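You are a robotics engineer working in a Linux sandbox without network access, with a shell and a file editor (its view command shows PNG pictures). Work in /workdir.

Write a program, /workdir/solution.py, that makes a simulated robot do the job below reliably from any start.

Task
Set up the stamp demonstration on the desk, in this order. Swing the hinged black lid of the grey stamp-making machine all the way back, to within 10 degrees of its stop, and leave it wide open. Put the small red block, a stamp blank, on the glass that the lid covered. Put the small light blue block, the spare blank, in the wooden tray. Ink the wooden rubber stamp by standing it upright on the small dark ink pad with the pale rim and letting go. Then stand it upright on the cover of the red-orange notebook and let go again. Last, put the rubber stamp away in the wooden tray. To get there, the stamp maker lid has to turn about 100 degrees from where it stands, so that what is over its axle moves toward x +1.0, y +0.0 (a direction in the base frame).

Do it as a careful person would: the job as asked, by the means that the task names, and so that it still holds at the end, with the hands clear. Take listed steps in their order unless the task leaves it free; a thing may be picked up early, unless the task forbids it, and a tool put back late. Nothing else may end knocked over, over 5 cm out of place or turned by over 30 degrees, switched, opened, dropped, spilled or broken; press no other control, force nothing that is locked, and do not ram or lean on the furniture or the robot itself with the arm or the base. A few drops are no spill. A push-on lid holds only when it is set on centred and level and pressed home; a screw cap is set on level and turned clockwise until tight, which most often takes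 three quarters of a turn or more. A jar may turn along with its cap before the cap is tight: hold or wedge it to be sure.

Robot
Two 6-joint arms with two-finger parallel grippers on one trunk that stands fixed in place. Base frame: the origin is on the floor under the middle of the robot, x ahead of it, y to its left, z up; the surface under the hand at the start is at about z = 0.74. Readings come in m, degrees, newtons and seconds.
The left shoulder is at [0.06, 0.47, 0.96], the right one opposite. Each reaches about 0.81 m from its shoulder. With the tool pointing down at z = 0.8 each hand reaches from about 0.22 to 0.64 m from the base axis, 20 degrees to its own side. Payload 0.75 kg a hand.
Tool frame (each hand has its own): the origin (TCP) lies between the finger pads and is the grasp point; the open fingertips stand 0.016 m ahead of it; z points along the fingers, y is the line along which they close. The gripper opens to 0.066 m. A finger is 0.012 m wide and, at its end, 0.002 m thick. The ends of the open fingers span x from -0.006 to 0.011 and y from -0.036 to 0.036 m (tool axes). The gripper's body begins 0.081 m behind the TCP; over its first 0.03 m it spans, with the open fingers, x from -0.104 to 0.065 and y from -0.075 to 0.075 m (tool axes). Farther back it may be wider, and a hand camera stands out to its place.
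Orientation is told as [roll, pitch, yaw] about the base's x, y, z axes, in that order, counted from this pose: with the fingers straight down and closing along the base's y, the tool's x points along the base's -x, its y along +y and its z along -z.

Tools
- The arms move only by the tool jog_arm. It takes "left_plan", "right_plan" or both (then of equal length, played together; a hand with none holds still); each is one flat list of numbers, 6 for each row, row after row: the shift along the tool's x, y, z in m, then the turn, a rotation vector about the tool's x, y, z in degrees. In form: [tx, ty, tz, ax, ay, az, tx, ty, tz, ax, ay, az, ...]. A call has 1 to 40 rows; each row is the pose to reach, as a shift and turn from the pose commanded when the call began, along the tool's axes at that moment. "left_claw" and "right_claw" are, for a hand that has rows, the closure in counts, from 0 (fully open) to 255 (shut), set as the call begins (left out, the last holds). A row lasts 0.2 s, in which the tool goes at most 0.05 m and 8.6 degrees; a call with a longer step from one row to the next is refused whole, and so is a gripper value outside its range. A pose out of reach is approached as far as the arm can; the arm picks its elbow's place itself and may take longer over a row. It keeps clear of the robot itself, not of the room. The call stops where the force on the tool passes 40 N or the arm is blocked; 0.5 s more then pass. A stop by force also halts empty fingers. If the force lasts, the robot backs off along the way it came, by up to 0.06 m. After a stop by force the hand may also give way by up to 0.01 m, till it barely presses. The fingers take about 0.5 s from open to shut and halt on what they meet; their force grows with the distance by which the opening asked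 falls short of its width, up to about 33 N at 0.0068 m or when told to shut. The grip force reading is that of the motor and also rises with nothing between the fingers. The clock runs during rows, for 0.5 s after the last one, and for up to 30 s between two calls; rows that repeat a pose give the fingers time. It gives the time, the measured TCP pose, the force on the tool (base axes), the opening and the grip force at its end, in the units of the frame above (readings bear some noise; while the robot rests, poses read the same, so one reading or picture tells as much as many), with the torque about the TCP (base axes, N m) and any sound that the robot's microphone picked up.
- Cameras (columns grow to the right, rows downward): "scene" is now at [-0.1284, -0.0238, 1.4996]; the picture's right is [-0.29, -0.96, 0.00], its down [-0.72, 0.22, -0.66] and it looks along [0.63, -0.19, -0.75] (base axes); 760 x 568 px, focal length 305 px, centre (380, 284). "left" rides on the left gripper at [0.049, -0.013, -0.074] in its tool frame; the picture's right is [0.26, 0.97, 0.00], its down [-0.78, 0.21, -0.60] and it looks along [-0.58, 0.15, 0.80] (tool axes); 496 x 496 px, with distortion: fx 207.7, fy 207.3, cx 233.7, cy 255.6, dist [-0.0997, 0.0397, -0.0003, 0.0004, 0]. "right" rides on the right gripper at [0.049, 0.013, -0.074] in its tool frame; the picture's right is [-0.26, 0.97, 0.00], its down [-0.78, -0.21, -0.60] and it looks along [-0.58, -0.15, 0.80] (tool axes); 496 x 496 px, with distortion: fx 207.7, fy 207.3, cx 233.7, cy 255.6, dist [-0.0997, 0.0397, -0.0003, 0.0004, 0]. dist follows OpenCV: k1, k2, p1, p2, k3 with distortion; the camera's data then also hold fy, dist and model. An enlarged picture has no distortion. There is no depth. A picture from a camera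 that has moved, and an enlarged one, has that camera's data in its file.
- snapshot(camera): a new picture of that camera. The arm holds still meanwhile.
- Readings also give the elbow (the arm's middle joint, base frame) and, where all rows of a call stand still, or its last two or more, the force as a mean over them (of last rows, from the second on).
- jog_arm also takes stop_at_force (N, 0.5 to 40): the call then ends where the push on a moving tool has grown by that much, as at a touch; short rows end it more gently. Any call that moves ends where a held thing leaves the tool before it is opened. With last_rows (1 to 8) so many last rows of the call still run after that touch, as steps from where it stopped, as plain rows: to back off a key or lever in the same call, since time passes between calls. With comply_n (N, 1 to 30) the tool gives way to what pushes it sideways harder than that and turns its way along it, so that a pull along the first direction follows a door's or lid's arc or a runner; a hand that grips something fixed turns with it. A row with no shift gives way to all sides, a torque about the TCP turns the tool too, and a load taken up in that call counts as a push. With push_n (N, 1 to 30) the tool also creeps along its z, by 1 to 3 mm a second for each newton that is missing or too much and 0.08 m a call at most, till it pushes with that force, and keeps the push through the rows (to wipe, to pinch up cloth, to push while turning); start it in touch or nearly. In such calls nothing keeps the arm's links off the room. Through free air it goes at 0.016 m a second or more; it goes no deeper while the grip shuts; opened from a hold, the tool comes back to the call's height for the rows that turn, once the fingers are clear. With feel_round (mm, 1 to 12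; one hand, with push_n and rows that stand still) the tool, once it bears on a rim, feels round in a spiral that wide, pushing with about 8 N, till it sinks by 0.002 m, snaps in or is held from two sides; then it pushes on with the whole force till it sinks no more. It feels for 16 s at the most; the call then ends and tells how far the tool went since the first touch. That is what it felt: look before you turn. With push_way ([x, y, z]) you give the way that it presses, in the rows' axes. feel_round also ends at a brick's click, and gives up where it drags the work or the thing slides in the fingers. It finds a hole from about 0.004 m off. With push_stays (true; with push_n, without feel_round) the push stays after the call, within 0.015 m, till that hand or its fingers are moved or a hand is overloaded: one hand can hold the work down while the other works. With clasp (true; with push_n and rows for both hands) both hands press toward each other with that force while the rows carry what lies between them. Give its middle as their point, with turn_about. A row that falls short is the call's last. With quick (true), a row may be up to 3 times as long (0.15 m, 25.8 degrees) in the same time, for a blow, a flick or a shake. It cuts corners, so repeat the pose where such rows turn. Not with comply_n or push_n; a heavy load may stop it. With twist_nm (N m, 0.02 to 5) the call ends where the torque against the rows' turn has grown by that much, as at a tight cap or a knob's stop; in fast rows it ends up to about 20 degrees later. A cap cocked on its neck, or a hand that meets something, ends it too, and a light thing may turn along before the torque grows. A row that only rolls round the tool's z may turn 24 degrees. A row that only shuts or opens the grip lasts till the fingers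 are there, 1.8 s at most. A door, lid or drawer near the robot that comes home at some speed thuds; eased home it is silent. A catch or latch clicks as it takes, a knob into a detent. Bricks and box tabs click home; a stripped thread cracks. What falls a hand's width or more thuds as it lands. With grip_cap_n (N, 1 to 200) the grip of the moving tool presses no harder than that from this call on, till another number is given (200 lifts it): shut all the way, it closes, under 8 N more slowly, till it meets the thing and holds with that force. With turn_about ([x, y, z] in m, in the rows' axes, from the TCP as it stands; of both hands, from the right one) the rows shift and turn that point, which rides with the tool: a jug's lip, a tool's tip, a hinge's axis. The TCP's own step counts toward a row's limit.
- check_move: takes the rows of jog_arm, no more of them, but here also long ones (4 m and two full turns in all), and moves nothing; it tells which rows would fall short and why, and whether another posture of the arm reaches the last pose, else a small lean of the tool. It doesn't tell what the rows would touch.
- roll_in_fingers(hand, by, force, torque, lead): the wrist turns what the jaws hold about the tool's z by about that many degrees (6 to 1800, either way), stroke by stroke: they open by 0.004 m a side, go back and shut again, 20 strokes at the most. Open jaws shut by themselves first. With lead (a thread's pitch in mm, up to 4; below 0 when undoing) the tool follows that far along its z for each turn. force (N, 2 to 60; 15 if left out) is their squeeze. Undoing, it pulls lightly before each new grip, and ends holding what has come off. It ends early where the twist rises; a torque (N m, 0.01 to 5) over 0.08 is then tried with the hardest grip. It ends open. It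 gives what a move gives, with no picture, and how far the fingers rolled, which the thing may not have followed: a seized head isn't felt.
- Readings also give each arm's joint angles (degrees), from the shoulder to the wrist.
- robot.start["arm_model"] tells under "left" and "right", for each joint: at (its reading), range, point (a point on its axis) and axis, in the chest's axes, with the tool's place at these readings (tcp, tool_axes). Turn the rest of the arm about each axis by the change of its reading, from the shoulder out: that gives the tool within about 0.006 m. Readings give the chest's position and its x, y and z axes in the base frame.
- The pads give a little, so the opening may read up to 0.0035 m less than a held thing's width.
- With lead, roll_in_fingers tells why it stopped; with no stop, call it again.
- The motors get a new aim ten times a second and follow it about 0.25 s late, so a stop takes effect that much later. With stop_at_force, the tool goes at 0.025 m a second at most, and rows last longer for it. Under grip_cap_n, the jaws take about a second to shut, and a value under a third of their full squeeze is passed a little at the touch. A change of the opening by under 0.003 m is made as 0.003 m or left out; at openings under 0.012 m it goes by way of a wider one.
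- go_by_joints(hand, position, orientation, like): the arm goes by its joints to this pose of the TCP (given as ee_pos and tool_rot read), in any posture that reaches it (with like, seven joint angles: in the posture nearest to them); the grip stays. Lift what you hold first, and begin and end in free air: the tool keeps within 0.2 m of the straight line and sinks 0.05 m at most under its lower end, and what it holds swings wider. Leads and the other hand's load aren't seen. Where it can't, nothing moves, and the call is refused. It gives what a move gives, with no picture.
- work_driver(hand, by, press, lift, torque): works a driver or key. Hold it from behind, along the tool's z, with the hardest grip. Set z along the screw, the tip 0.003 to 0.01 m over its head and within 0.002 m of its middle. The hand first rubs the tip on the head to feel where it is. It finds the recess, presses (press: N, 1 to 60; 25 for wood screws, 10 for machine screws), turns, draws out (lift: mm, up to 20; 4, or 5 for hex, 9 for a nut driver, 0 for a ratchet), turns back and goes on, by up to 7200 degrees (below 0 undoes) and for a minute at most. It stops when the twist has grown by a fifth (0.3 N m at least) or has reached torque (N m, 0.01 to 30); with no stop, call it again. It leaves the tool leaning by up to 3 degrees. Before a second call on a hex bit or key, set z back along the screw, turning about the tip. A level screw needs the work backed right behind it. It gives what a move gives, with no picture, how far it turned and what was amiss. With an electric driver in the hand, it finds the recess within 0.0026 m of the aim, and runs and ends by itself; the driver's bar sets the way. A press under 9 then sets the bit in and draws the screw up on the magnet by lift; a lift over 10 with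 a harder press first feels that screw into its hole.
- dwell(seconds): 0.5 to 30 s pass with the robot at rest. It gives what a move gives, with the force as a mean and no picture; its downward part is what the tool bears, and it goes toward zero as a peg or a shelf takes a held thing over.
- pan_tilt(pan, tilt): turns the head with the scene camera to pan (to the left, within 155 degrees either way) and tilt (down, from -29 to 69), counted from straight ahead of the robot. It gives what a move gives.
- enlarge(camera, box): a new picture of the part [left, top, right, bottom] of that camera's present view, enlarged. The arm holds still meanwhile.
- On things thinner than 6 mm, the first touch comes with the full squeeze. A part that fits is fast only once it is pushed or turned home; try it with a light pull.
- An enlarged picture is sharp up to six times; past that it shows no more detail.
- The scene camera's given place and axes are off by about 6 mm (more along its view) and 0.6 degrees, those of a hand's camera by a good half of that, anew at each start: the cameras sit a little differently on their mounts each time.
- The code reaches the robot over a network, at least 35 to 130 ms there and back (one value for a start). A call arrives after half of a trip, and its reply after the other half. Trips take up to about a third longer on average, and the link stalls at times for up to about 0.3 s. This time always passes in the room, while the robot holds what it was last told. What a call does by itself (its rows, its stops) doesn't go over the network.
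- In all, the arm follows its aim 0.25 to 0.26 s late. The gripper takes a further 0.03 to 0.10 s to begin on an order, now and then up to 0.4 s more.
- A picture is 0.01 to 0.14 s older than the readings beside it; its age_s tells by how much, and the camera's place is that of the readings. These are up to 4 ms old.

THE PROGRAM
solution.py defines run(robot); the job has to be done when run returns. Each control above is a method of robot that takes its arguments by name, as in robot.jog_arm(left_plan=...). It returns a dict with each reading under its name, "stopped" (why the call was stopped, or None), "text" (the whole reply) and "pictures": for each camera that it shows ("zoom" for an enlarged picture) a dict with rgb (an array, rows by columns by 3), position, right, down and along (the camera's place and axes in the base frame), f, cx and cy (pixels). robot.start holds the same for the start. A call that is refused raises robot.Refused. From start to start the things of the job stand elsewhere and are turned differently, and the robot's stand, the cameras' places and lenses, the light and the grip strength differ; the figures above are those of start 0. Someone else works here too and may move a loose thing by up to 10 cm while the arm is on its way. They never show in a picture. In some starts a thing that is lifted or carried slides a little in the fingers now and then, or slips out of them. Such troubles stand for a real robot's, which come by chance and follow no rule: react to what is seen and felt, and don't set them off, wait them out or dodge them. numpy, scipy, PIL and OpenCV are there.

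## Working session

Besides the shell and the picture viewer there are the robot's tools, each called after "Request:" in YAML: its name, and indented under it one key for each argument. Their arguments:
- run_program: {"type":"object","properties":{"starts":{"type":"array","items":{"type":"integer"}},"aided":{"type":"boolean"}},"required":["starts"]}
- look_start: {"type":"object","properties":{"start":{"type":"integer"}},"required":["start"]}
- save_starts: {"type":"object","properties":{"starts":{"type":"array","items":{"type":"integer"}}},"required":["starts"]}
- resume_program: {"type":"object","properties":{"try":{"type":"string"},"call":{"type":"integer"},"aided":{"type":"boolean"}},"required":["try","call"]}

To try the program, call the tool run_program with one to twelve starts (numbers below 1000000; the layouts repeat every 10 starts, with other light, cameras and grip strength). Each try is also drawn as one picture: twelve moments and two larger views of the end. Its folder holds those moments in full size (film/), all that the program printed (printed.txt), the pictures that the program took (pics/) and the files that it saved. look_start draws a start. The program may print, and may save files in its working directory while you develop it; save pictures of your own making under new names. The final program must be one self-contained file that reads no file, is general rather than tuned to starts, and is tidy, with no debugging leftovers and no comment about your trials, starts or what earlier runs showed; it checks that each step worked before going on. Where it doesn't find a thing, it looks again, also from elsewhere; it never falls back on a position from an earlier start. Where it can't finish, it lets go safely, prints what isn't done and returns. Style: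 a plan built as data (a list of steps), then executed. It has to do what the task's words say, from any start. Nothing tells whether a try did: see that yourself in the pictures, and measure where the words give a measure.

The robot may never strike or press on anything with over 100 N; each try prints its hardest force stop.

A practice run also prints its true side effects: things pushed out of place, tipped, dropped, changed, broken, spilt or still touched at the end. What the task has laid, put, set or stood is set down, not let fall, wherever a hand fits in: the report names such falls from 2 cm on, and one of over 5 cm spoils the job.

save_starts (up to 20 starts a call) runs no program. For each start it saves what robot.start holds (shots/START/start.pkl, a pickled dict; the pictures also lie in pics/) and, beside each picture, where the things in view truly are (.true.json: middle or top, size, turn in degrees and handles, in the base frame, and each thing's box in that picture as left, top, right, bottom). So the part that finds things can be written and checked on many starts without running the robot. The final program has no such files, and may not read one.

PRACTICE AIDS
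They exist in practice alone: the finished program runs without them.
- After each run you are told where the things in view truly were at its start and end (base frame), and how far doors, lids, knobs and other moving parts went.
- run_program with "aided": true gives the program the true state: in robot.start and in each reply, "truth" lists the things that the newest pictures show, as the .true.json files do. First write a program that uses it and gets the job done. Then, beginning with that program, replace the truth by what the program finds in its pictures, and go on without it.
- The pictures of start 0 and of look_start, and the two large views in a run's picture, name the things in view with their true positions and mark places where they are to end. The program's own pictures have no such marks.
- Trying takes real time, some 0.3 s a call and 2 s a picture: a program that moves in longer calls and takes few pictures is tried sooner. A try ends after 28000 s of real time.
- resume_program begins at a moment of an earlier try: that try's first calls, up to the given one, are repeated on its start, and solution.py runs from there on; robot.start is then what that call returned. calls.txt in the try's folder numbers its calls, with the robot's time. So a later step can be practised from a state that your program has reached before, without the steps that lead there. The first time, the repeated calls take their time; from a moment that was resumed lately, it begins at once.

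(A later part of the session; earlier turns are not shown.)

```bash
cd /workdir; cut -c1-230 runs/006_start0/log.txt | head -190
```

```text
      r t=2.5 n=9 p=[ 0.321 -0.472  1.096] lag=[ 0.6 -2.5 -4.3] 1.2 gap=0.0659 q=[ -1. -18. 102.   0.  97.  -1.] 
  [0] scene () 0.7s note*:- tray*:- stam*:0.88/0.8/1 red *:0.97/1.0/1 rubb*:0.98/1.0/1 blue*:0.97/1.0/0 ink *:-
  [1] scene () 0.3s stam:0.84/0.8/0 note*:- tray*:0.83/1.0/0 ink *:0.99/1.0/2
         tray: true [0.531, 0.137, 0.752] yaw -152.0 tilt 0 foot 0.74 err [-5.4 -0.1 -0. ] -0 tilt~0
         ink pad: true [0.31, -0.011, 0.747] yaw 114.0 tilt 0 foot 0.74 err [-5.4 -0.7 -0. ] 1 tilt~0
  [2] scene ('stamp maker',) 0.1s tray:0.99/0.4/0 stam:0.83/1.0/1 red :0.97/1.0/1 blue:0.95/1.0/0 note*:-
      l t=9.0 n=22 p=[0.359 0.104 0.957] lag=[-1.   3.8 -2.8] 1.4 gap=0.0659 q=[-51.  25.  74.   1.  82.  -0.] 
  [3] left () 0.1s tray:0.95/0.7/1 stam:0.87/0.9/2 ink :1.00/0.6/0 note*:-
      l t=13.9 n=20 p=[0.323 0.468 1.096] lag=[ 3.3 -1.8 -4.2] 0.3 gap=0.0659 q=[ -0. -18. 102.  -0.  96.  -0.] 
      r t=18.5 n=20 p=[ 0.329 -0.101  0.96 ] lag=[-1.1 -1.4  0.4] 0.4 gap=0.0659 q=[54. 21. 80. -0. 79. 30.] 
  [4] right () 0.2s tray:1.00/0.3/0 stam:0.92/0.6/2 red :0.94/1.0/0 rubb:1.00/0.4/0 ink :1.00/1.0/0 note*:1.00/0.8/2
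      r t=22.3 n=14 p=[ 0.44  -0.327  0.958] lag=[  0.5   3.2 -11.7] 1.6 gap=0.0659 q=[21. 12. 93. -0. 76.  0.] 
  [5] right () 0.1s note:1.00/0.3/2 red :0.94/1.0/0 rubb:0.87/1.0/2 blue:0.78/1.0/0
      r t=23.8 n=2 p=[ 0.442 -0.329  0.956] lag=[  0.3   2.7 -12.2] 1.5 gap=0.0359 q=[20. 12. 94. -0. 75. -0.] 
      r t=28.4 n=20 p=[ 0.44  -0.131  0.917] lag=[ 1.2 -0.7  6.8] 0.8 gap=0.0359 q=[ 59.  23. 109. -85.  48.  31.] 
  [6] right () 0.1s stam:0.84/0.5/2
      r t=30.1 n=4 p=[ 0.457 -0.133  0.888] lag=[ 0.2 -3.2  3.2] 0.4 gap=0.0359 q=[ 56.  27. 107. -89.  46.  35.] 
  [7] right () 0.1s stam:0.81/0.4/1
      r t=31.8 n=4 p=[ 0.482 -0.131  0.873] lag=[-0.8 -1.5  2.4] 0.2 gap=0.0359 q=[ 54.  31. 103. -90.  44.  35.] 
      r t=32.7 n=1 p=[ 0.483 -0.129  0.871] lag=[ 0.  -1.   3.5] 0.3 gap=0.0359 q=[ 54.  32. 103. -91.  44.  35.] 
      r t=35.1 n=2 p=[ 0.485 -0.129  0.872] lag=[ 2.1 -0.7  4. ] 0.3 gap=0.0078 q=[ 54.  32. 102. -91.  44.  35.] 
      r t=43.2 n=35 p=[ 0.672 -0.126  1.066] lag=[-1.8  3.6 -3.5] 0.8 gap=0.0061 q=[ 35.  38.  54. -44.  32. -36.] 
  [8] right () 0.0s 
      r t=45.4 n=2 p=[ 0.673 -0.126  1.067] lag=[-1.6  3.9 -2.3] 0.7 gap=0.0256 q=[ 35.  38.  53. -44.  32. -36.] 
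  [9] right () 0.0s 
      r t=46.8 n=3 p=[ 0.652 -0.134  1.063] lag=[  4.7   1.6 -25.6] 2.2 gap=0.026 q=[ 36.  34.  61. -47.  32. -32.] 
  [10] right () 0.0s 
      r t=48.2 n=3 p=[ 0.628 -0.138  1.088] lag=[  6.2   2.6 -21. ] 1.9 gap=0.026 q=[ 37.  28.  67. -48.  33. -31.] 
  [11] right () 0.0s 
      r t=54.4 n=27 p=[ 0.323 -0.469  1.098] lag=[ 3.5  0.6 -2.2] 0.8 gap=0.026 q=[ -0. -17. 101.   0.  97.  -1.] 
  [12] scene () 0.1s tray:1.00/0.3/0 stam:0.92/0.8/1 red :0.95/1.0/0 blue:0.94/1.0/0
lid scores [0.16 0.14 0.14 0.15 0.21 0.25 0.21 0.31 0.3  0.45 0.43] [0.33 0.38 0.35 0.41 0.44 0.47 0.45 0.55 0.67 0.75 0.73 0.52 0.51 0.5  0.46 0.44 0.43 0.41 0.4  0.39 0.37 0.36] best 93.0 0.7507950663566589 93.3
      r t=56.0 n=2 p=[ 0.322 -0.469  1.097] lag=[ 2.4  0.6 -2.6] 0.8 gap=0.0359 q=[ -0. -18. 101.   0.  97.  -0.] 
      r t=62.5 n=29 p=[ 0.601 -0.132  1.104] lag=[-1.6 -2.6  0.5] 0.4 gap=0.0359 q=[ 44.  28.  66. -62.  46. -18.] 
  [13] right () 0.0s 
      r t=64.1 n=4 p=[ 0.619 -0.13   1.08 ] lag=[-2.4 -1.1 -0.8] 0.6 gap=0.0359 q=[ 42.  31.  64. -63.  44. -17.] 
  [14] right () 0.0s 
      r t=65.7 n=4 p=[ 0.646 -0.129  1.069] lag=[-2.8 -0.2 -0.4] 0.6 gap=0.0359 q=[ 40.  37.  57. -60.  44. -20.] 
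      r t=66.5 n=1 p=[ 0.649 -0.128  1.07 ] lag=[-2.8  1.1  0.2] 0.2 gap=0.0359 q=[ 40.  37.  57. -61.  43. -20.] 
      r t=69.1 n=2 p=[ 0.65  -0.127  1.069] lag=[-1.4  1.6 -0.7] 0.3 gap=0.0074 q=[ 40.  37.  56. -61.  42. -20.] 
      r t=70.3 n=3 p=[ 0.67  -0.128  1.068] lag=[-3.7  1.8 -1. ] 0.3 gap=0.0072 q=[ 36.  37.  55. -46.  32. -34.] 
  [15] right () 0.0s 
      r t=72.5 n=2 p=[ 0.671 -0.127  1.069] lag=[-3.1  2.1 -0.3] 0.2 gap=0.026 q=[ 35.  38.  55. -45.  32. -34.] 
  [16] right () 0.0s 
      r t=73.9 n=3 p=[ 0.653 -0.132  1.065] lag=[  6.    3.3 -24. ] 2.0 gap=0.026 q=[ 36.  34.  61. -47.  32. -33.] 
  [17] right () 0.0s 
      r t=75.3 n=3 p=[ 0.626 -0.137  1.088] lag=[  5.1   4.  -20.6] 2.0 gap=0.0262 q=[ 38.  27.  67. -48.  33. -31.] 
  [18] right () 0.0s 
      r t=81.5 n=27 p=[ 0.326 -0.47   1.095] lag=[ 5.6 -0.4 -4.8] 0.8 gap=0.0262 q=[ -0. -17. 101.   0.  97.  -1.] 
  [19] scene () 0.1s tray:1.00/0.3/0 stam:0.92/0.8/1 red :0.97/1.0/0 blue:0.94/1.0/0
lid scores [0.16 0.14 0.15 0.15 0.21 0.25 0.21 0.3  0.3  0.46 0.46] [0.32 0.37 0.34 0.35 0.41 0.43 0.46 0.45 0.5  0.62 0.75 0.69 0.52 0.52 0.5  0.49 0.46 0.44 0.42 0.41 0.4  0.38] best 94.0 0.7548694014549255 94.7
done: swing the stamp maker's lid all the way back
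  [20] scene ('stamp maker',) 0.1s note:1.00/0.3/0 tray:0.94/0.5/0 stam:0.90/1.0/1 red :0.92/1.0/0 blue:0.91/1.0/0
  [21] scene ('red blank',) 0.2s note:1.00/0.5/0 stam:0.96/0.8/1 red :0.95/1.0/0 rubb:0.97/1.0/1 blue:0.92/1.0/0 ink :1.00/0.3/0
         red blank: true [0.465, -0.306, 0.759] yaw 7.0 tilt 0 foot 0.74 err [-1.1 -0.2  0.2] -1 tilt~1
   way red blank direct 2.291764797083008 right relay inf [None, np.float64(1.5322050006732661)]
      r t=83.8 n=2 p=[ 0.324 -0.47   1.096] lag=[ 3.8 -0.2 -4.2] 0.7 gap=0.0659 q=[ -0. -17. 101.   0.  97.  -0.] 
      r t=87.5 n=15 p=[ 0.473 -0.31   0.838] lag=[-3.4  0.6  2.4] 0.5 gap=0.0659 q=[14. 46. 68. 16. 95. 12.] 
  [22] right ('red blank',) 0.1s note:0.95/0.5/2 red :0.99/1.0/1 rubb:0.84/1.0/1 blue:0.76/1.0/0
         red blank: true [0.465, -0.306, 0.759] yaw 7.0 tilt 0 foot 0.74 err [-0.4  0.8  0.7] 0 tilt~1
      r t=89.3 n=5 p=[ 0.471 -0.307  0.796] lag=[ 2.6 -0.7  6.2] 0.4 gap=0.0659 q=[14. 49. 70. 16. 88. 11.] 
  [23] right ('red blank',) 0.1s red :1.00/1.0/0 rubb:0.98/0.5/2 blue:0.80/0.5/1
         red blank: true [0.465, -0.306, 0.759] yaw 7.0 tilt 0 foot 0.74 err [-0.2  1.   0.8] 1 tilt~1
      r t=90.8 n=3 p=[ 0.468 -0.304  0.772] lag=[3.1 0.6 5.1] 0.5 gap=0.0659 q=[15. 51. 71. 17. 85. 10.] 
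      r t=91.6 n=1 p=[ 0.466 -0.304  0.766] lag=[4.3 1.8 4.5] 0.9 gap=0.0659 q=[15. 51. 72. 16. 85.  9.] 
  [24] right ('red blank',) 0.1s red :1.00/1.0/0 rubb:0.99/0.2/1
         red blank: true [0.465, -0.306, 0.759] yaw 7.0 tilt 0 foot 0.74 err [-0.2  0.9  0.7] 1 tilt~1
      r t=93.5 n=2 p=[ 0.465 -0.304  0.765] lag=[3.1 1.6 3.1] 0.5 gap=0.0344 q=[15. 52. 72. 16. 85. 10.] 
  [25] right ('red blank',) 0.1s red :0.98/0.7/4 rubb:0.99/0.2/0
         red blank: true [0.465, -0.303, 0.76] yaw 0.0 tilt 2 foot 0.74 err [0.5 0.4 0.8] 1 tilt~2
      r t=95.5 n=6 p=[ 0.468 -0.307  0.812] lag=[ -6.6   1.2 -18.8] 2.3 gap=0.0342 q=[15. 49. 68. 16. 93. 12.] 
  [26] right ('red blank',) 0.1s note:1.00/0.4/0 red :0.99/0.7/0 rubb:0.91/0.7/3 blue:0.81/0.4/1
         red blank: true [0.468, -0.307, 0.806] yaw -1.0 tilt 3 foot 0.786 err [-0.2  0.9  1.8] 2 tilt~1
   way red blank direct 0.08905536794864208 right relay inf [0]
      r t=104.7 n=40 p=[ 0.52  -0.231  0.971] lag=[-1.5 -1.3 -0.1] 0.5 gap=0.034 q=[ 34.  33.  60. -16.  86. -81.] 
      r t=109.9 n=23 p=[ 0.57  -0.127  0.903] lag=[-0.2 -1.8 -1.5] 0.6 gap=0.034 q=[  42.   45.   56.  -31.   63. -126.] 
  [27] right ('red blank', 'stamp maker') 0.1s note:- stam:0.96/0.3/2 red :0.94/0.7/0 blue:0.64/0.7/2 ink :0.68/0.6/1
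         red blank: true [0.568, -0.131, 0.898] yaw 179.0 tilt 2 foot 0.877 err [ 0.5  3.2 -0.8] 0 tilt~0
      r t=111.9 n=6 p=[ 0.577 -0.127  0.872] lag=[-2.3  1.3  0.4] 0.6 gap=0.034 q=[  42.   48.   56.  -31.   60. -124.] 
      r t=112.7 n=1 p=[ 0.581 -0.127  0.872] lag=[-0.3  2.3  1.4] 0.4 gap=0.034 q=[  42.   48.   56.  -31.   59. -125.] 
  [28] right ('red blank', 'stamp maker') 0.1s stam:0.97/0.3/2 red :0.94/0.7/0 blue:0.80/0.6/1 ink :0.95/0.3/3
         red blank: true [0.58, -0.13, 0.868] yaw 180.0 tilt 2 foot 0.847 err [ 0.2  2.3 -0.1] 1 tilt~3
      r t=114.2 n=3 p=[ 0.581 -0.126  0.866] lag=[1.9 1.4 5.4] 0.3 gap=0.034 q=[  43.   49.   57.  -36.   58. -120.] 
      r t=115.0 n=1 p=[ 0.58  -0.128  0.859] lag=[2.5 1.2 4.4] 0.4 gap=0.034 q=[  43.   49.   58.  -36.   57. -119.] 
      r t=115.8 n=1 p=[ 0.58  -0.129  0.858] lag=[2.9 0.2 5.9] 0.5 gap=0.0336 q=[  43.   49.   59.  -37.   57. -119.] 
      down 1.5 left 1.6
      r t=116.6 n=1 p=[ 0.58  -0.128  0.857] lag=[3.1 0.4 8.5] 0.6 gap=0.0336 q=[  43.   49.   59.  -37.   57. -119.] 
      down 0.4 left 1.2
      r t=117.4 n=1 p=[ 0.581 -0.128  0.856] lag=[ 3.5  0.3 10.3] 0.7 gap=0.0336 q=[  43.   49.   59.  -37.   56. -119.] 
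      down 1.2 left -0.0
      r t=118.2 n=1 p=[ 0.581 -0.128  0.856] lag=[ 4.   0.6 13.1] 0.9 gap=0.0336 q=[  43.   49.   59.  -37.   56. -118.] 
      down 0.2 left -0.2
  [29] right ('red blank',) 0.1s stam:0.96/0.4/3 red :0.95/0.7/2 blue:0.95/0.6/1
         red blank: true [0.581, -0.131, 0.852] yaw 176.0 tilt 3 foot 0.832 err [ 0.3  3.5 -0.8] 0 tilt~3
      r t=120.1 n=4 p=[ 0.581 -0.128  0.849] lag=[3.3 0.  6.4] 0.7 gap=0.0515 q=[  43.   50.   59.  -38.   56. -117.] 
      r t=122.1 n=7 p=[ 0.559 -0.128  0.894] lag=[ -2.3  -2.9 -27.1] 2.4 gap=0.0517 q=[  44.   45.   59.  -35.   63. -121.] 
  [30] right ('red blank',) 0.1s note:1.00/0.4/3 stam:0.90/0.5/2 red :0.92/1.0/2 blue:0.92/0.8/0 ink :0.63/0.7/0
         red blank: true [0.581, -0.132, 0.851] yaw 176.0 tilt 0 foot 0.832 err [-1.2  2.8 -0.1] 1 tilt~0
done: put the red blank on the glass
  [31] scene ('tray',) 0.1s tray:0.84/1.0/0 stam:0.91/0.4/0 ink :1.00/1.0/1
         tray: true [0.531, 0.137, 0.752] yaw -152.0 tilt 0 foot 0.74 err [-2.4  2.1 -0.2] 0 tilt~0
  [32] scene ('blue blank',) 0.1s stam:0.90/0.7/1 rubb:0.98/0.8/1 blue:0.98/0.4/4
         blue blank: true [0.641, -0.313, 0.759] yaw 49.0 tilt 0 foot 0.74 err [ 0.2  2.9 -0.8] 1 tilt~1
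   way blue blank direct inf None relay 0.3162331405295829 [None, np.float64(0.12983768746006297)]
      r t=124.2 n=2 p=[ 0.56  -0.127  0.897] lag=[ -1.9  -2.2 -24.1] 2.2 gap=0.0655 q=[  44.   45.   59.  -35.   63. -122.] 
      r t=133.4 n=40 p=[ 0.557 -0.23   0.975] lag=[ 0.3  0.7 -1.6] 0.6 gap=0.0655 q=[ 28.  29.  66.  -5.  69. -10.] 
      r t=142.1 n=40 p=[ 0.597 -0.285  0.943] lag=[0.  2.  3.7] 0.7 gap=0.0655 q=[13. 31. 72. 22. 59. 90.] 
      r t=146.1 n=17 p=[ 0.635 -0.317  0.836] lag=[1.1 2.4 3.2] 0.6 gap=0.0655 q=[  8.  43.  74.  30.  45. 120.] 
  [33] right ('blue blank',) 0.1s rubb:1.00/0.3/1 blue:1.00/1.0/1
         blue blank: true [0.641, -0.313, 0.759] yaw 49.0 tilt 0 foot 0.74 err [ 0.5  3.1 -0.8] 0 tilt~1
      r t=148.1 n=5 p=[ 0.637 -0.313  0.789] lag=[-2.3 -0.   1.5] 0.5 gap=0.0655 q=[  9.  48.  73.  32.  40. 118.] 
  [34] right ('blue blank',) 0.0s blue:1.00/1.0/0
         blue blank: true [0.641, -0.313, 0.759] yaw 49.0 tilt 0 foot 0.74 err [ 0.6  3.1 -0.7] 0 tilt~0
      r t=149.5 n=3 p=[ 0.641 -0.308  0.765] lag=[-1.   1.8  0.8] 0.5 gap=0.0655 q=[  9.  51.  71.  32.  38. 118.] 
      r t=150.3 n=1 p=[ 0.643 -0.309  0.765] lag=[0.9 3.1 1.4] 0.4 gap=0.0655 q=[  9.  52.  71.  32.  38. 118.] 
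      r t=151.1 n=1 p=[ 0.644 -0.309  0.765] lag=[2.9 3.9 2. ] 0.5 gap=0.0655 q=[  9.  52.  71.  33.  38. 117.] 
  [35] right ('blue blank',) 0.0s blue:0.99/1.0/0
         blue blank: true [0.641, -0.313, 0.759] yaw 49.0 tilt 0 foot 0.74 err [ 0.5  3.2 -0.6] 0 tilt~0
      r t=152.3 n=2 p=[ 0.643 -0.307  0.764] lag=[1.3 2.7 0.1] 0.5 gap=0.0655 q=[  9.  52.  71.  32.  38. 118.] 
      r t=153.1 n=1 p=[ 0.64  -0.308  0.762] lag=[ 0.3  4.3 -2.4] 0.9 gap=0.0655 q=[  9.  52.  72.  32.  38. 118.] 
      r t=153.9 n=1 p=[ 0.638 -0.311  0.757] lag=[-2.7  3.4 -9.6] 1.1 gap=0.0655 q=[  9.  52.  72.  32.  37. 117.] 
      r t=155.7 n=2 p=[ 0.639 -0.312  0.758] lag=[-2.4  2.5 -9.2] 1.0 gap=0.0329 q=[  9.  52.  72.  33.  37. 116.] 
  [36] right ('blue blank',) 0.0s blue:1.00/0.6/0
         blue blank: true [0.64, -0.313, 0.759] yaw 49.0 tilt 0 foot 0.74 err [1.7 5.1 0.3] 1 tilt~1
      r t=157.7 n=6 p=[ 0.63  -0.322  0.814] lag=[ -3.7   2.  -21.4] 1.9 gap=0.0329 q=[  8.  44.  75.  29.  42. 120.] 
  [37] right ('blue blank',) 0.1s blue:0.99/0.6/0
         blue blank: true [0.631, -0.323, 0.816] yaw 49.0 tilt 1 foot 0.796 err [ 2.4  4.8 -0.1] 0 tilt~0
   way blue blank direct inf None relay 3.002654871556437 [0]
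      r t=166.7 n=40 p=[0.361 0.063 0.846] lag=[ 2.2 -5.1 -2. ] 0.6 gap=0.0329 q=[ 56.  44.  69.  22.  44. 138.] 
      r t=169.2 n=9 p=[0.287 0.108 0.804] lag=[ 1.6 -3.8 -2.7] 0.8 gap=0.0329 q=[ 65.  49.  67.  20.  40. 142.] 
  [38] right ('blue blank',) 0.1s blue:0.99/0.6/0 ink :0.97/0.5/2
         blue blank: true [0.289, 0.113, 0.807] yaw 90.0 tilt 1 foot 0.787 err [-0.8  0.5 -1.5] 0 tilt~1
      r t=171.2 n=6 p=[0.287 0.116 0.77 ] lag=[ 2.2 -4.7 -2.3] 0.9 gap=0.0329 q=[ 65.  54.  65.  20.  37. 141.] 
      r t=172.0 n=1 p=[0.286 0.12  0.773] lag=[ 3.1 -4.5 -2.3] 0.9 gap=0.0329 q=[ 65.  54.  65.  20.  36. 142.] 
  [39] right ('blue blank',) 0.1s blue:0.98/0.6/0 ink :0.64/0.4/1
         blue blank: true [0.287, 0.126, 0.777] yaw 89.0 tilt 1 foot 0.757 err [-0.3 -1.  -2.9] 1 tilt~0
      r t=173.4 n=3 p=[0.287 0.119 0.763] lag=[ 2.2 -0.9  1.5] 0.6 gap=0.0329 q=[ 65.  55.  65.  20.  35. 141.] 
      r t=174.2 n=1 p=[0.286 0.121 0.762] lag=[ 2.9 -0.5  2. ] 0.6 gap=0.0329 q=[ 65.  55.  65.  21.  35. 141.] 
      r t=175.0 n=1 p=[0.285 0.119 0.757] lag=[ 1.9 -1.9 -0.4] 0.9 gap=0.0329 q=[ 65.  55.  64.  21.  35. 142.] 
      down 5.4 left -0.9
      r t=175.8 n=1 p=[0.285 0.12  0.756] lag=[ 2.2 -1.6  1.9] 0.7 gap=0.0329 q=[ 65.  56.  65.  21.  35. 141.] 
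      down 0.7 left -1.6
      r t=176.6 n=1 p=[0.285 0.12  0.755] lag=[ 2.6 -0.9  4.5] 0.7 gap=0.0329 q=[ 65.  56.  64.  21.  35. 141.] 
      down 0.4 left -2.0
      r t=177.5 n=1 p=[0.286 0.121 0.756] lag=[3.  0.2 7.6] 0.6 gap=0.0329 q=[ 65.  56.  64.  21.  34. 141.] 
      down -0.1 left -1.9
  [40] right ('blue blank',) 0.1s blue:0.98/0.6/0 ink :0.89/0.3/0
         blue blank: true [0.286, 0.126, 0.759] yaw 89.0 tilt 1 foot 0.74 err [-0.6  0.2 -1.6] 1 tilt~0
      r t=180.1 n=4 p=[0.285 0.121 0.756] lag=[ 2.1 -0.2  7.7] 0.6 gap=0.0519 q=[ 65.  56.  64.  21.  35. 141.] 
      r t=182.1 n=7 p=[0.283 0.105 0.803] lag=[ -1.  -3. -24.] 1.9 gap=0.0519 q=[ 65.  48.  69.  20.  39. 143.] 
  [41] right ('blue blank',) 0.1s blue:1.00/1.0/1 ink :0.89/0.6/1
         blue blank: true [0.285, 0.126, 0.759] yaw 89.0 tilt 0 foot 0.74 err [-0.9 -0.3 -0.1] 1 tilt~0
  [42] scene ('tray',) 0.1s tray:0.85/0.7/0 stam:0.93/0.3/1 red :1.00/0.9/0 ink :1.00/0.7/1
         tray: true [0.531, 0.137, 0.752] yaw -152.0 tilt 0 foot 0.74 err [-1.5  2.  -0.1] -0 tilt~1
  [43] scene ('blue blank',) 0.1s tray:0.74/0.3/7 blue:0.57/0.7/1 ink :1.00/0.7/0
         blue blank: true [0.285, 0.126, 0.759] yaw 89.0 tilt 0 foot 0.74 err [-0.5  0.6  0.1] 1 tilt~0
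   way blue blank direct 1.514050227124033 left relay inf [np.float64(0.0), np.float64(0.32009949217903644)]
      r t=189.5 n=28 p=[ 0.324 -0.47   1.096] lag=[ 4.4 -0.4 -3.9] 0.6 gap=0.0519 q=[ -0. -17. 101.   1.  96.  -0.] 
      l t=190.6 n=2 p=[0.319 0.47  1.097] lag=[-1.  -1.1 -2.5] 0.2 gap=0.0659 q=[  0. -19. 102.  -0.  96.  -0.] 
      l t=196.0 n=24 p=[0.288 0.128 0.838] lag=[3.2 1.6 2.6] 1.0 gap=0.0659 q=[-57.  22. 104.   1.  53.  33.] 
  [44] left ('blue blank',) 0.2s note:1.00/1.0/1 tray:0.88/0.3/3 stam:0.84/0.5/1 rubb:0.91/1.0/2 blue:0.93/1.0/2 ink :0.68/1.0/1
         blue blank: true [0.285, 0.126, 0.759] yaw 89.0 tilt 0 foot 0.74 err [0.5 0.5 0. ] 0 tilt~0
      l t=197.9 n=5 p=[0.287 0.127 0.791] lag=[1.4 0.5 3.1] 1.0 gap=0.0659 q=[-57.  28. 106.   1.  46.  33.] 
  [45] left ('blue blank',) 0.2s note:0.99/1.0/0 stam:0.60/0.7/1 rubb:0.52/1.0/1 blue:0.96/1.0/0 ink :0.55/1.0/0 rubb*:-
         blue blank: true [0.285, 0.126, 0.759] yaw 89.0 tilt 0 foot 0.74 err [ 0.6  0.4 -0.1] 0 tilt~0
      l t=199.4 n=3 p=[0.287 0.128 0.766] lag=[1.5 1.2 0.8] 0.8 gap=0.0659 q=[-57.  31. 106.   1.  43.  33.] 
      l t=200.2 n=1 p=[0.285 0.129 0.763] lag=[ 0.8  3.5 -1.2] 0.8 gap=0.0659 q=[-57.  32. 106.  -0.  43.  34.] 
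      l t=201.0 n=1 p=[0.284 0.128 0.762] lag=[-1.1  5.3 -3.8] 1.0 gap=0.0659 q=[-57.  32. 106.  -0.  43.  34.] 
  [46] left ('blue blank',) 0.3s note:1.00/1.0/0 stam:0.50/0.5/0 rubb:0.12/0.8/0 blue:0.97/1.0/0 ink :0.52/1.0/1 rubb*:- ink *:-
         blue blank: true [0.285, 0.126, 0.759] yaw 89.0 tilt 0 foot 0.74 err [ 0.7  0.3 -0.1] 1 tilt~0
      l t=202.4 n=2 p=[0.286 0.13  0.762] lag=[ 0.4  3.3 -2.7] 0.7 gap=0.0659 q=[-57.  32. 106.   1.  43.  33.] 
      l t=203.2 n=1 p=[0.285 0.129 0.762] lag=[-0.8  6.4 -5.4] 1.3 gap=0.0659 q=[-57.  32. 106.   0.  43.  34.] 
      l t=204.0 n=1 p=[0.285 0.127 0.763] lag=[-2.   6.8 -7.1] 1.6 gap=0.0659 q=[-57.  32. 105.  -0.  43.  34.] 
      l t=205.8 n=2 p=[0.286 0.125 0.765] lag=[-0.4  5.1 -5.6] 1.3 gap=0.0329 q=[-57.  32. 105.  -0.  44.  34.] 
  [47] left ('blue blank',) 0.1s note:1.00/0.6/0 rubb:0.06/0.9/0 blue:0.97/0.7/0 ink :0.51/1.0/1 rubb*:- ink *:-
         blue blank: true [0.286, 0.125, 0.76] yaw 89.0 tilt 0 foot 0.741 err [ 0.3 -0.   0.3] 0 tilt~0
      l t=207.8 n=6 p=[0.284 0.128 0.824] lag=[ -2.9   7.3 -16.3] 2.5 gap=0.0329 q=[-57.  24. 104.  -0.  54.  34.] 
  [48] left ('blue blank',) 0.1s note:1.00/0.6/0 tray:0.77/0.2/0 rubb:0.61/1.0/0 blue:0.98/0.7/0 ink :0.44/0.5/0 ink *:-
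         blue blank: true [0.284, 0.127, 0.82] yaw 89.0 tilt 1 foot 0.8 err [0.1 0.4 0. ] 0 tilt~2
   way blue blank direct 1.5629906298042748 left relay inf [0]
      l t=211.4 n=13 p=[0.494 0.124 0.816] lag=[-2.7  4.1 -1.8] 1.2 gap=0.0329 q=[-38.  51.  55.  -0.  75.  24.] 
  [49] left ('blue blank', 'tray') 0.1s tray:0.87/0.6/4 stam:0.93/0.7/1 blue:0.92/0.7/1
         blue blank: true [0.494, 0.127, 0.808] yaw 117.0 tilt 1 foot 0.789 err [ 2.2  0.  -1.3] -1 tilt~2
         tray: true [0.531, 0.137, 0.752] yaw -152.0 tilt 0 foot 0.74 err [ 1.7 -0.8 -0.4] -1 tilt~1
      l t=213.3 n=5 p=[0.498 0.122 0.781] lag=[ 0.4  3.9 -3.8] 0.7 gap=0.0329 q=[-39.  58.  49.   0.  77.  23.] 
      l t=214.1 n=1 p=[0.497 0.119 0.781] lag=[-0.1  4.4 -7.7] 1.0 gap=0.0329 q=[-39.  58.  49.   1.  76.  23.] 
  [50] left ('blue blank', 'tray') 0.1s tray:0.99/0.5/1 blue:0.91/0.7/0
         blue blank: true [0.495, 0.118, 0.777] yaw 118.0 tilt 3 foot 0.756 err [ 2.2 -0.7 -2. ] -0 tilt~2
         tray: true [0.531, 0.137, 0.752] yaw -152.0 tilt 0 foot 0.74 err [ 1.7 -0.7 -0.3] -1 tilt~1
      l t=215.5 n=3 p=[0.496 0.12  0.769] lag=[-1.   1.2 -5.2] 0.9 gap=0.0329 q=[-39.  58.  51.   0.  74.  23.] 
```

View /workdir/runs/006_start0/film.png

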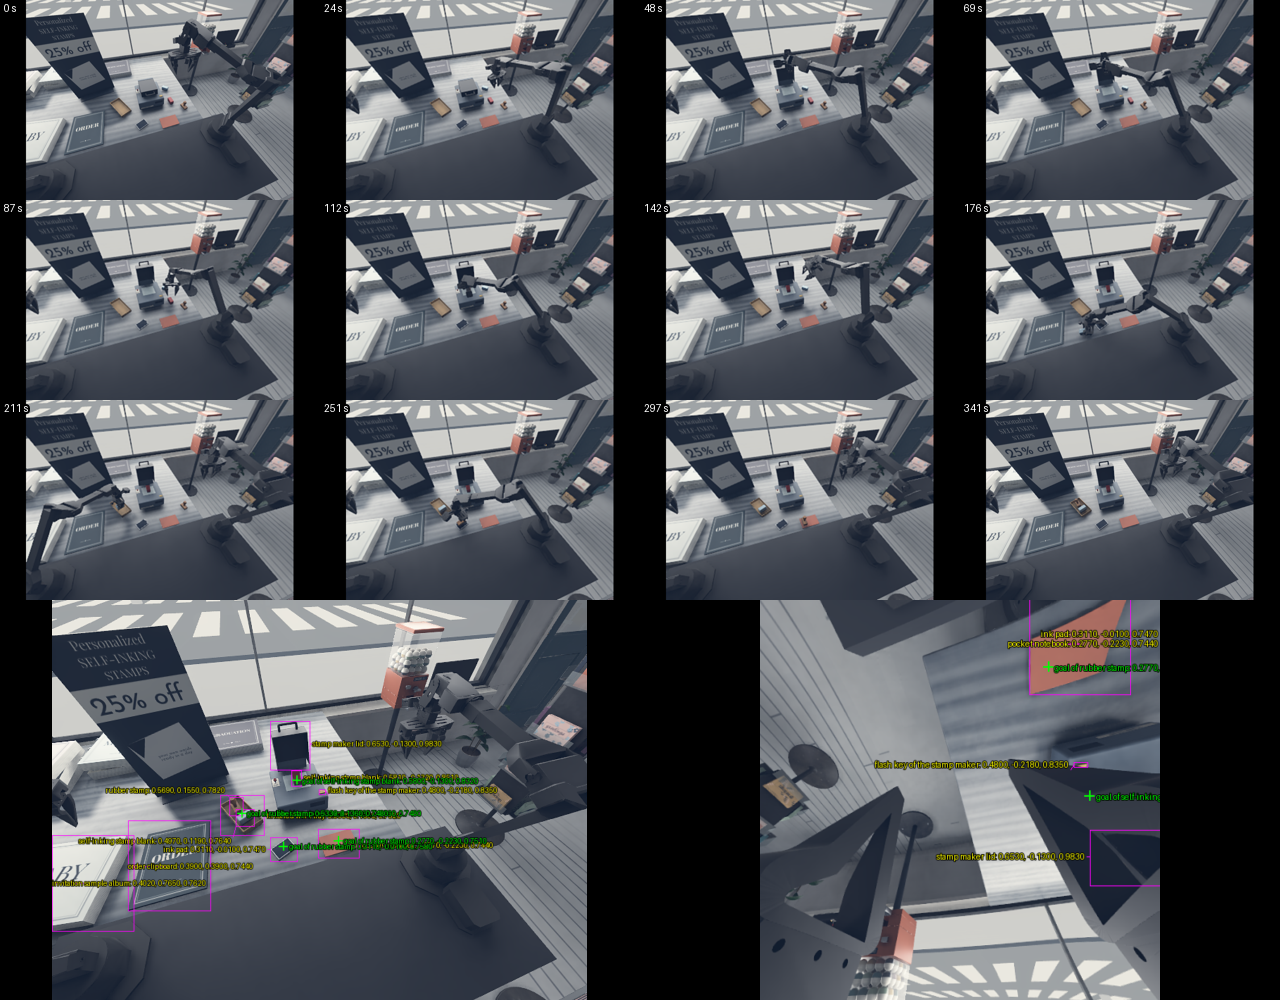

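```bash
cd /workdir; cut -c1-200 runs/006_start0/log.txt | tail -n +191 | grep -v '^      [rl] t=.* n=[0-9][0-9] ' | cut -c1-150 | sed 's/ q=.*//' | head -120
```

```text
      l t=216.3 n=1 p=[0.496 0.12  0.769] lag=[ -1.8   2.  -10.5] 1.7 gap=0.0329
      l t=217.2 n=1 p=[0.496 0.119 0.769] lag=[-1.6  1.9 -7.7] 1.5 gap=0.0329
      down 0.2 left -1.5
      l t=218.0 n=1 p=[0.497 0.119 0.768] lag=[-1.2  1.7 -5.6] 1.1 gap=0.0329
      down 0.9 left -2.4
      l t=218.8 n=1 p=[0.497 0.119 0.767] lag=[-0.7  1.1 -3. ] 0.9 gap=0.0329
      down 0.4 left -2.8
      l t=219.6 n=1 p=[0.498 0.118 0.767] lag=[-0.3  0.9 -0.1] 0.8 gap=0.0329
      down 0.1 left -2.9
  [51] left ('blue blank',) 0.1s tray:0.94/0.5/1 blue:0.83/0.6/2
         blue blank: true [0.495, 0.12, 0.764] yaw 118.0 tilt 0 foot 0.745 err [ 4.3 -4.7 -3.8] 1 tilt~4
      l t=222.2 n=4 p=[0.498 0.118 0.768] lag=[0.2 0.5 0.4] 0.7 gap=0.0519
      l t=224.3 n=7 p=[0.491 0.124 0.821] lag=[ -6.7   6.1 -26.2] 3.1 gap=0.0519
  [52] left ('blue blank',) 0.1s tray:0.99/0.7/0 stam:0.79/0.5/0 red :0.00/0.4/0 blue:0.78/1.0/6
         blue blank: true [0.496, 0.12, 0.764] yaw 118.0 tilt 0 foot 0.745 err [ 2.5 -3.1 -0.7] -0 tilt~0
done: put the blue blank in the tray
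  [53] scene ('ink pad',) 0.2s note:1.00/0.7/1 tray:0.81/0.7/0 stam:1.00/0.5/1 blue:0.26/0.7/6 ink :1.00/1.0/1 blue*:-
         ink pad: true [0.31, -0.011, 0.747] yaw 114.0 tilt 0 foot 0.74 err [ 2.6 -0.2 -2.8] 1 tilt~1
  [54] scene ('rubber stamp',) 0.1s note:1.00/1.0/0 stam:0.94/0.4/1 rubb:0.95/1.0/1
         rubber stamp: true [0.375, -0.398, 0.777] yaw -167.0 tilt 0 foot 0.74 err [ 3.  -0.9 -0.9] 1 tilt~1
   way rubber stamp direct 0.0 right relay inf [None, np.float64(0.0)]
      r t=231.8 n=2 p=[ 0.322 -0.472  1.097] lag=[ 1.7 -1.3 -3. ] 0.6 gap=0.0657
  [55] right ('rubber stamp',) 0.1s note:0.98/0.2/1 rubb:0.85/1.0/2
         rubber stamp: true [0.375, -0.398, 0.777] yaw -167.0 tilt 0 foot 0.74 err [ 3.3 -1.4 -1.4] 0 tilt~1
      r t=236.4 n=5 p=[ 0.38  -0.397  0.825] lag=[2.5 2.4 5.4] 0.6 gap=0.0657
  [56] right ('rubber stamp',) 0.1s rubb:0.95/1.0/0
         rubber stamp: true [0.375, -0.398, 0.777] yaw -167.0 tilt 0 foot 0.74 err [ 3.2 -1.2 -1.2] 0 tilt~1
      r t=237.8 n=3 p=[ 0.38  -0.397  0.8  ] lag=[2.6 2.4 3.7] 0.9 gap=0.0657
      r t=238.6 n=1 p=[ 0.378 -0.399  0.797] lag=[2.9 2.9 3.7] 1.2 gap=0.0657
  [57] right ('rubber stamp',) 0.0s rubb:0.93/1.0/0
         rubber stamp: true [0.375, -0.398, 0.777] yaw -167.0 tilt 0 foot 0.74 err [ 3.3 -1.2 -1.2] 0 tilt~1
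      r t=240.2 n=2 p=[ 0.378 -0.399  0.796] lag=[2.4 2.7 3. ] 1.1 gap=0.0249
  [58] right ('rubber stamp',) 0.1s rubb:0.95/0.6/0
         rubber stamp: true [0.375, -0.398, 0.777] yaw -167.0 tilt 0 foot 0.74 err [ 3.5 -1.1 -1.1] 0 tilt~1
      r t=242.2 n=6 p=[ 0.371 -0.403  0.854] lag=[-4.7  0.8 -8.9] 1.5 gap=0.0249
  [59] right ('rubber stamp',) 0.1s note:1.00/0.2/0 rubb:0.95/0.6/0
         rubber stamp: true [0.368, -0.402, 0.835] yaw -168.0 tilt 1 foot 0.797 err [ 3.  -1.  -0.7] 1 tilt~2
   way rubber stamp direct 0.0 right relay inf [0]
  [60] right ('rubber stamp', 'ink pad') 0.1s tray:0.95/0.4/0 rubb:0.99/0.7/0 blue:0.67/0.7/5 ink :0.95/0.5/0
         rubber stamp: true [0.31, -0.012, 0.842] yaw -66.0 tilt 0 foot 0.804 err [ 4.2 -2.5 -2.2] 0 tilt~1
         ink pad: true [0.31, -0.011, 0.747] yaw 114.0 tilt 0 foot 0.74 err [ 2.3 -0.7 -2.4] 1 tilt~1
      r t=250.7 n=6 p=[ 0.314 -0.014  0.828] lag=[ 3.  -0.5  3.5] 0.5 gap=0.0249
      r t=251.6 n=1 p=[ 0.31  -0.014  0.824] lag=[ 2.1 -1.3  3.3] 0.9 gap=0.0249
  [61] right ('rubber stamp', 'ink pad') 0.1s tray:0.83/0.3/0 rubb:1.00/0.7/0 blue:0.37/0.5/1 ink :1.00/0.6/0 blue*:-
         rubber stamp: true [0.307, -0.011, 0.806] yaw -65.0 tilt 1 foot 0.769 err [ 4.  -2.4 -1.3] -0 tilt~2
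         ink pad: true [0.31, -0.011, 0.747] yaw 114.0 tilt 0 foot 0.74 err [ 2.1 -0.8 -2.3] 0 tilt~1
      r t=253.0 n=3 p=[ 0.311 -0.016  0.814] lag=[-0.2 -2.3  0.9] 0.6 gap=0.0249
      r t=253.8 n=1 p=[ 0.311 -0.015  0.813] lag=[-0.1 -3.7  0.2] 1.0 gap=0.0249
      r t=254.6 n=1 p=[ 0.311 -0.014  0.81 ] lag=[ 0.2 -2.9  0.7] 1.0 gap=0.0249
      down 2.5 left 0.8
      r t=255.4 n=1 p=[ 0.312 -0.013  0.81 ] lag=[ 0.7 -2.4  3.6] 0.8 gap=0.0249
      down 0.1 left 0.7
      r t=256.3 n=1 p=[ 0.313 -0.012  0.81 ] lag=[ 1.5 -1.1  6.9] 0.6 gap=0.0249
      down -0.3 left 1.0
      r t=257.1 n=1 p=[ 0.313 -0.011  0.81 ] lag=[2.4 0.3 9.3] 0.7 gap=0.0249
      down 0.6 left 0.5
  [62] right ('rubber stamp',) 0.1s tray:0.89/0.2/0 rubb:0.98/0.6/0 blue:0.21/0.5/0 ink :1.00/0.6/5 blue*:-
         rubber stamp: true [0.309, -0.008, 0.792] yaw -66.0 tilt 0 foot 0.755 err [ 3.1 -2.3 -1.6] 0 tilt~2
      r t=258.9 n=4 p=[ 0.312 -0.011  0.804] lag=[2.5 0.2 3.6] 0.6 gap=0.0655
      r t=260.9 n=7 p=[ 0.309 -0.018  0.858] lag=[ -0.9  -5.5 -22.5] 2.6 gap=0.0655
  [63] right ('rubber stamp',) 0.1s tray:1.00/0.2/0 rubb:0.96/1.0/2 blue:0.61/0.4/1 ink :0.94/0.7/1
         rubber stamp: true [0.31, -0.007, 0.792] yaw -66.0 tilt 0 foot 0.755 err [ 1.1 -2.3 -2.2] 0 tilt~0
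done: put the rubber stamp on the ink pad
  [64] scene ('notebook',) 0.1s note:1.00/1.0/0 rubb:0.98/0.7/3 ink :1.00/0.6/4
         notebook: true [0.276, -0.224, 0.744] yaw -179.0 tilt 0 foot 0.74 err [ 2.8 -1.9 -0.8] -0 tilt~1
  [65] scene ('rubber stamp',) 0.1s note:1.00/0.7/0 tray:0.76/0.6/1 rubb:0.99/0.7/1 blue:0.77/0.6/0 ink :1.00/0.6/1
         rubber stamp: true [0.31, -0.007, 0.792] yaw -66.0 tilt 0 foot 0.755 err [ 2.5 -1.7 -1.9] 0 tilt~1
   way rubber stamp direct 0.3970370370370372 right relay inf [np.float64(0.0), np.float64(0.0)]
      r t=263.0 n=2 p=[ 0.311 -0.016  0.859] lag=[ -0.8  -5.1 -21.2] 2.5 gap=0.0655
  [66] right ('rubber stamp',) 0.2s tray:1.00/0.5/0 stam:1.00/0.2/1 rubb:0.96/1.0/1 blue:0.42/0.6/3 ink :0.97/0.7/1 blue*:-
         rubber stamp: true [0.31, -0.007, 0.792] yaw -66.0 tilt 0 foot 0.755 err [ 2.1 -2.  -1.8] 1 tilt~1
      r t=267.7 n=5 p=[ 0.315 -0.009  0.838] lag=[3.5 0.3 3.6] 0.4 gap=0.0655
  [67] right ('rubber stamp',) 0.2s tray:0.92/0.5/0 rubb:0.92/1.0/0 blue:0.48/0.6/3 ink :1.00/0.7/1 blue*:-
         rubber stamp: true [0.31, -0.007, 0.792] yaw -66.0 tilt 0 foot 0.755 err [ 2.  -2.1 -1.6] 1 tilt~1
      r t=269.3 n=3 p=[ 0.315 -0.009  0.817] lag=[ 3.3 -0.   5.5] 0.2 gap=0.0655
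      r t=270.1 n=1 p=[ 0.314 -0.01   0.812] lag=[ 5.1 -0.7  5.6] 0.5 gap=0.0655
  [68] right ('rubber stamp',) 0.2s tray:0.83/0.5/0 rubb:0.90/1.0/0 blue:0.39/0.5/2 ink :1.00/0.6/0 blue*:-
         rubber stamp: true [0.31, -0.007, 0.792] yaw -66.0 tilt 0 foot 0.755 err [ 2.  -2.1 -1.5] 1 tilt~1
      r t=271.6 n=2 p=[ 0.313 -0.01   0.811] lag=[ 4.8 -0.7  5.1] 0.5 gap=0.0245
  [69] right ('rubber stamp',) 0.1s rubb:0.99/0.6/1 ink :1.00/0.6/0
         rubber stamp: true [0.31, -0.008, 0.792] yaw -66.0 tilt 0 foot 0.755 err [ 3.4 -2.  -1.9] 1 tilt~1
      r t=273.8 n=6 p=[ 0.307 -0.016  0.852] lag=[ -1.9  -5.9 -23.5] 2.6 gap=0.0243
  [70] right ('rubber stamp',) 0.1s stam:0.88/0.2/2 rubb:0.99/0.6/0 ink :1.00/0.4/2
         rubber stamp: true [0.304, -0.015, 0.833] yaw -66.0 tilt 3 foot 0.795 err [ 3.3 -0.5 -1.6] 0 tilt~2
         ink pad: true [0.311, -0.01, 0.747] yaw 115.0 tilt 0 foot 0.74 err [ 3.2  0.7 -4. ] -0 tilt~2
   way rubber stamp direct 0.3970370370370372 right relay inf [0]
  [71] right ('rubber stamp', 'notebook') 0.1s note:1.00/0.6/0 rubb:0.99/0.6/0
         rubber stamp: true [0.276, -0.19, 0.827] yaw -179.0 tilt 2 foot 0.789 err [ 2.9 -1.6 -1.8] 0 tilt~2
         notebook: true [0.276, -0.224, 0.744] yaw -179.0 tilt 0 foot 0.74 err [ 2.9 -2.2 -0.9] -0 tilt~1
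      r t=281.3 n=6 p=[ 0.284 -0.186  0.826] lag=[4.3 2.3 5.4] 0.7 gap=0.0243
      r t=282.1 n=1 p=[ 0.281 -0.189  0.822] lag=[5.4 1.7 6.3] 1.1 gap=0.0243
  [72] right ('rubber stamp', 'notebook') 0.1s note:1.00/0.5/0 rubb:0.97/0.6/0
         rubber stamp: true [0.277, -0.189, 0.802] yaw -179.0 tilt 1 foot 0.764 err [ 3.4 -1.6 -2.4] -0 tilt~1
         notebook: true [0.276, -0.224, 0.744] yaw -179.0 tilt 0 foot 0.74 err [ 3.  -2.2 -0.9] -0 tilt~1
      r t=283.3 n=2 p=[ 0.28  -0.191  0.813] lag=[ 0.5 -2.5  2.9] 0.2 gap=0.0243
      r t=284.1 n=1 p=[ 0.28  -0.188  0.81 ] lag=[ 0.8 -2.6  3. ] 0.4 gap=0.0243
      r t=284.9 n=1 p=[ 0.281 -0.187  0.808] lag=[ 1.4 -1.8  3.7] 0.4 gap=0.0243
      down 2.3 left 1.9
      r t=285.8 n=1 p=[ 0.281 -0.186  0.806] lag=[ 1.9 -0.8  4.5] 0.4 gap=0.0243
      down 2.2 left -0.3
      r t=286.6 n=1 p=[ 0.282 -0.185  0.805] lag=[2.6 0.1 6.9] 0.5 gap=0.0243
      down 0.6 left -0.9
      r t=287.4 n=1 p=[ 0.282 -0.185  0.805] lag=[3.4 0.7 9.5] 0.7 gap=0.0245
      down 0.4 left -1.3
  [73] right ('rubber stamp',) 0.1s note:0.98/0.5/1 rubb:0.95/0.6/0
         rubber stamp: true [0.279, -0.184, 0.785] yaw -179.0 tilt 1 foot 0.747 err [ 3.  -3.  -2.3] 0 tilt~1
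      r t=289.2 n=4 p=[ 0.281 -0.186  0.799] lag=[2.8 0.2 4.1] 0.4 gap=0.0659
      r t=291.2 n=7 p=[ 0.279 -0.189  0.863] lag=[ -0.7  -3.7 -12.7] 1.6 gap=0.0659
  [74] right ('rubber stamp',) 0.1s note:1.00/0.9/0 rubb:0.97/1.0/1
         rubber stamp: true [0.279, -0.184, 0.785] yaw -179.0 tilt 0 foot 0.748 err [ 2.5 -2.6 -1.1] 0 tilt~0
done: put the rubber stamp on the notebook
  [75] scene ('tray',) 0.2s tray:0.82/1.0/0 stam:0.93/0.5/0 red :0.99/1.0/0 blue:0.44/1.0/0 ink :1.00/1.0/2 blue*:-
         tray: true [0.532, 0.136, 0.752] yaw -152.0 tilt 0 foot 0.74 err [ 1.5 -0.2 -1.1] -0 tilt~0
         ink pad: true [0.311, -0.01, 0.747] yaw 115.0 tilt 0 foot 0.74 err [ 3.2 -0.8 -4.1] 0 tilt~2
  [76] scene ('rubber stamp',) 0.1s note:1.00/0.8/1 stam:0.98/0.2/1 rubb:0.83/0.9/1 ink :1.00/1.0/0
         rubber stamp: true [0.279, -0.184, 0.785] yaw -179.0 tilt 0 foot 0.748 err [ 3.2 -1.8 -1. ] 0 tilt~0
         ink pad: true [0.311, -0.01, 0.747] yaw 115.0 tilt 0 foot 0.74 err [ 3.3 -1.  -4.2] 0 tilt~2
   way rubber stamp direct 1.3193442760623042 left relay inf [np.float64(0.9182703132448271), np.float64(0.0)]
      l t=296.6 n=2 p=[0.321 0.471 1.1  ] lag=[ 0.2  1.5 -0.1] 0.3 gap=0.0657
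  [77] left ('rubber stamp',) 0.1s note:1.00/0.9/2 stam:0.96/0.4/1 rubb:0.95/1.0/0
```

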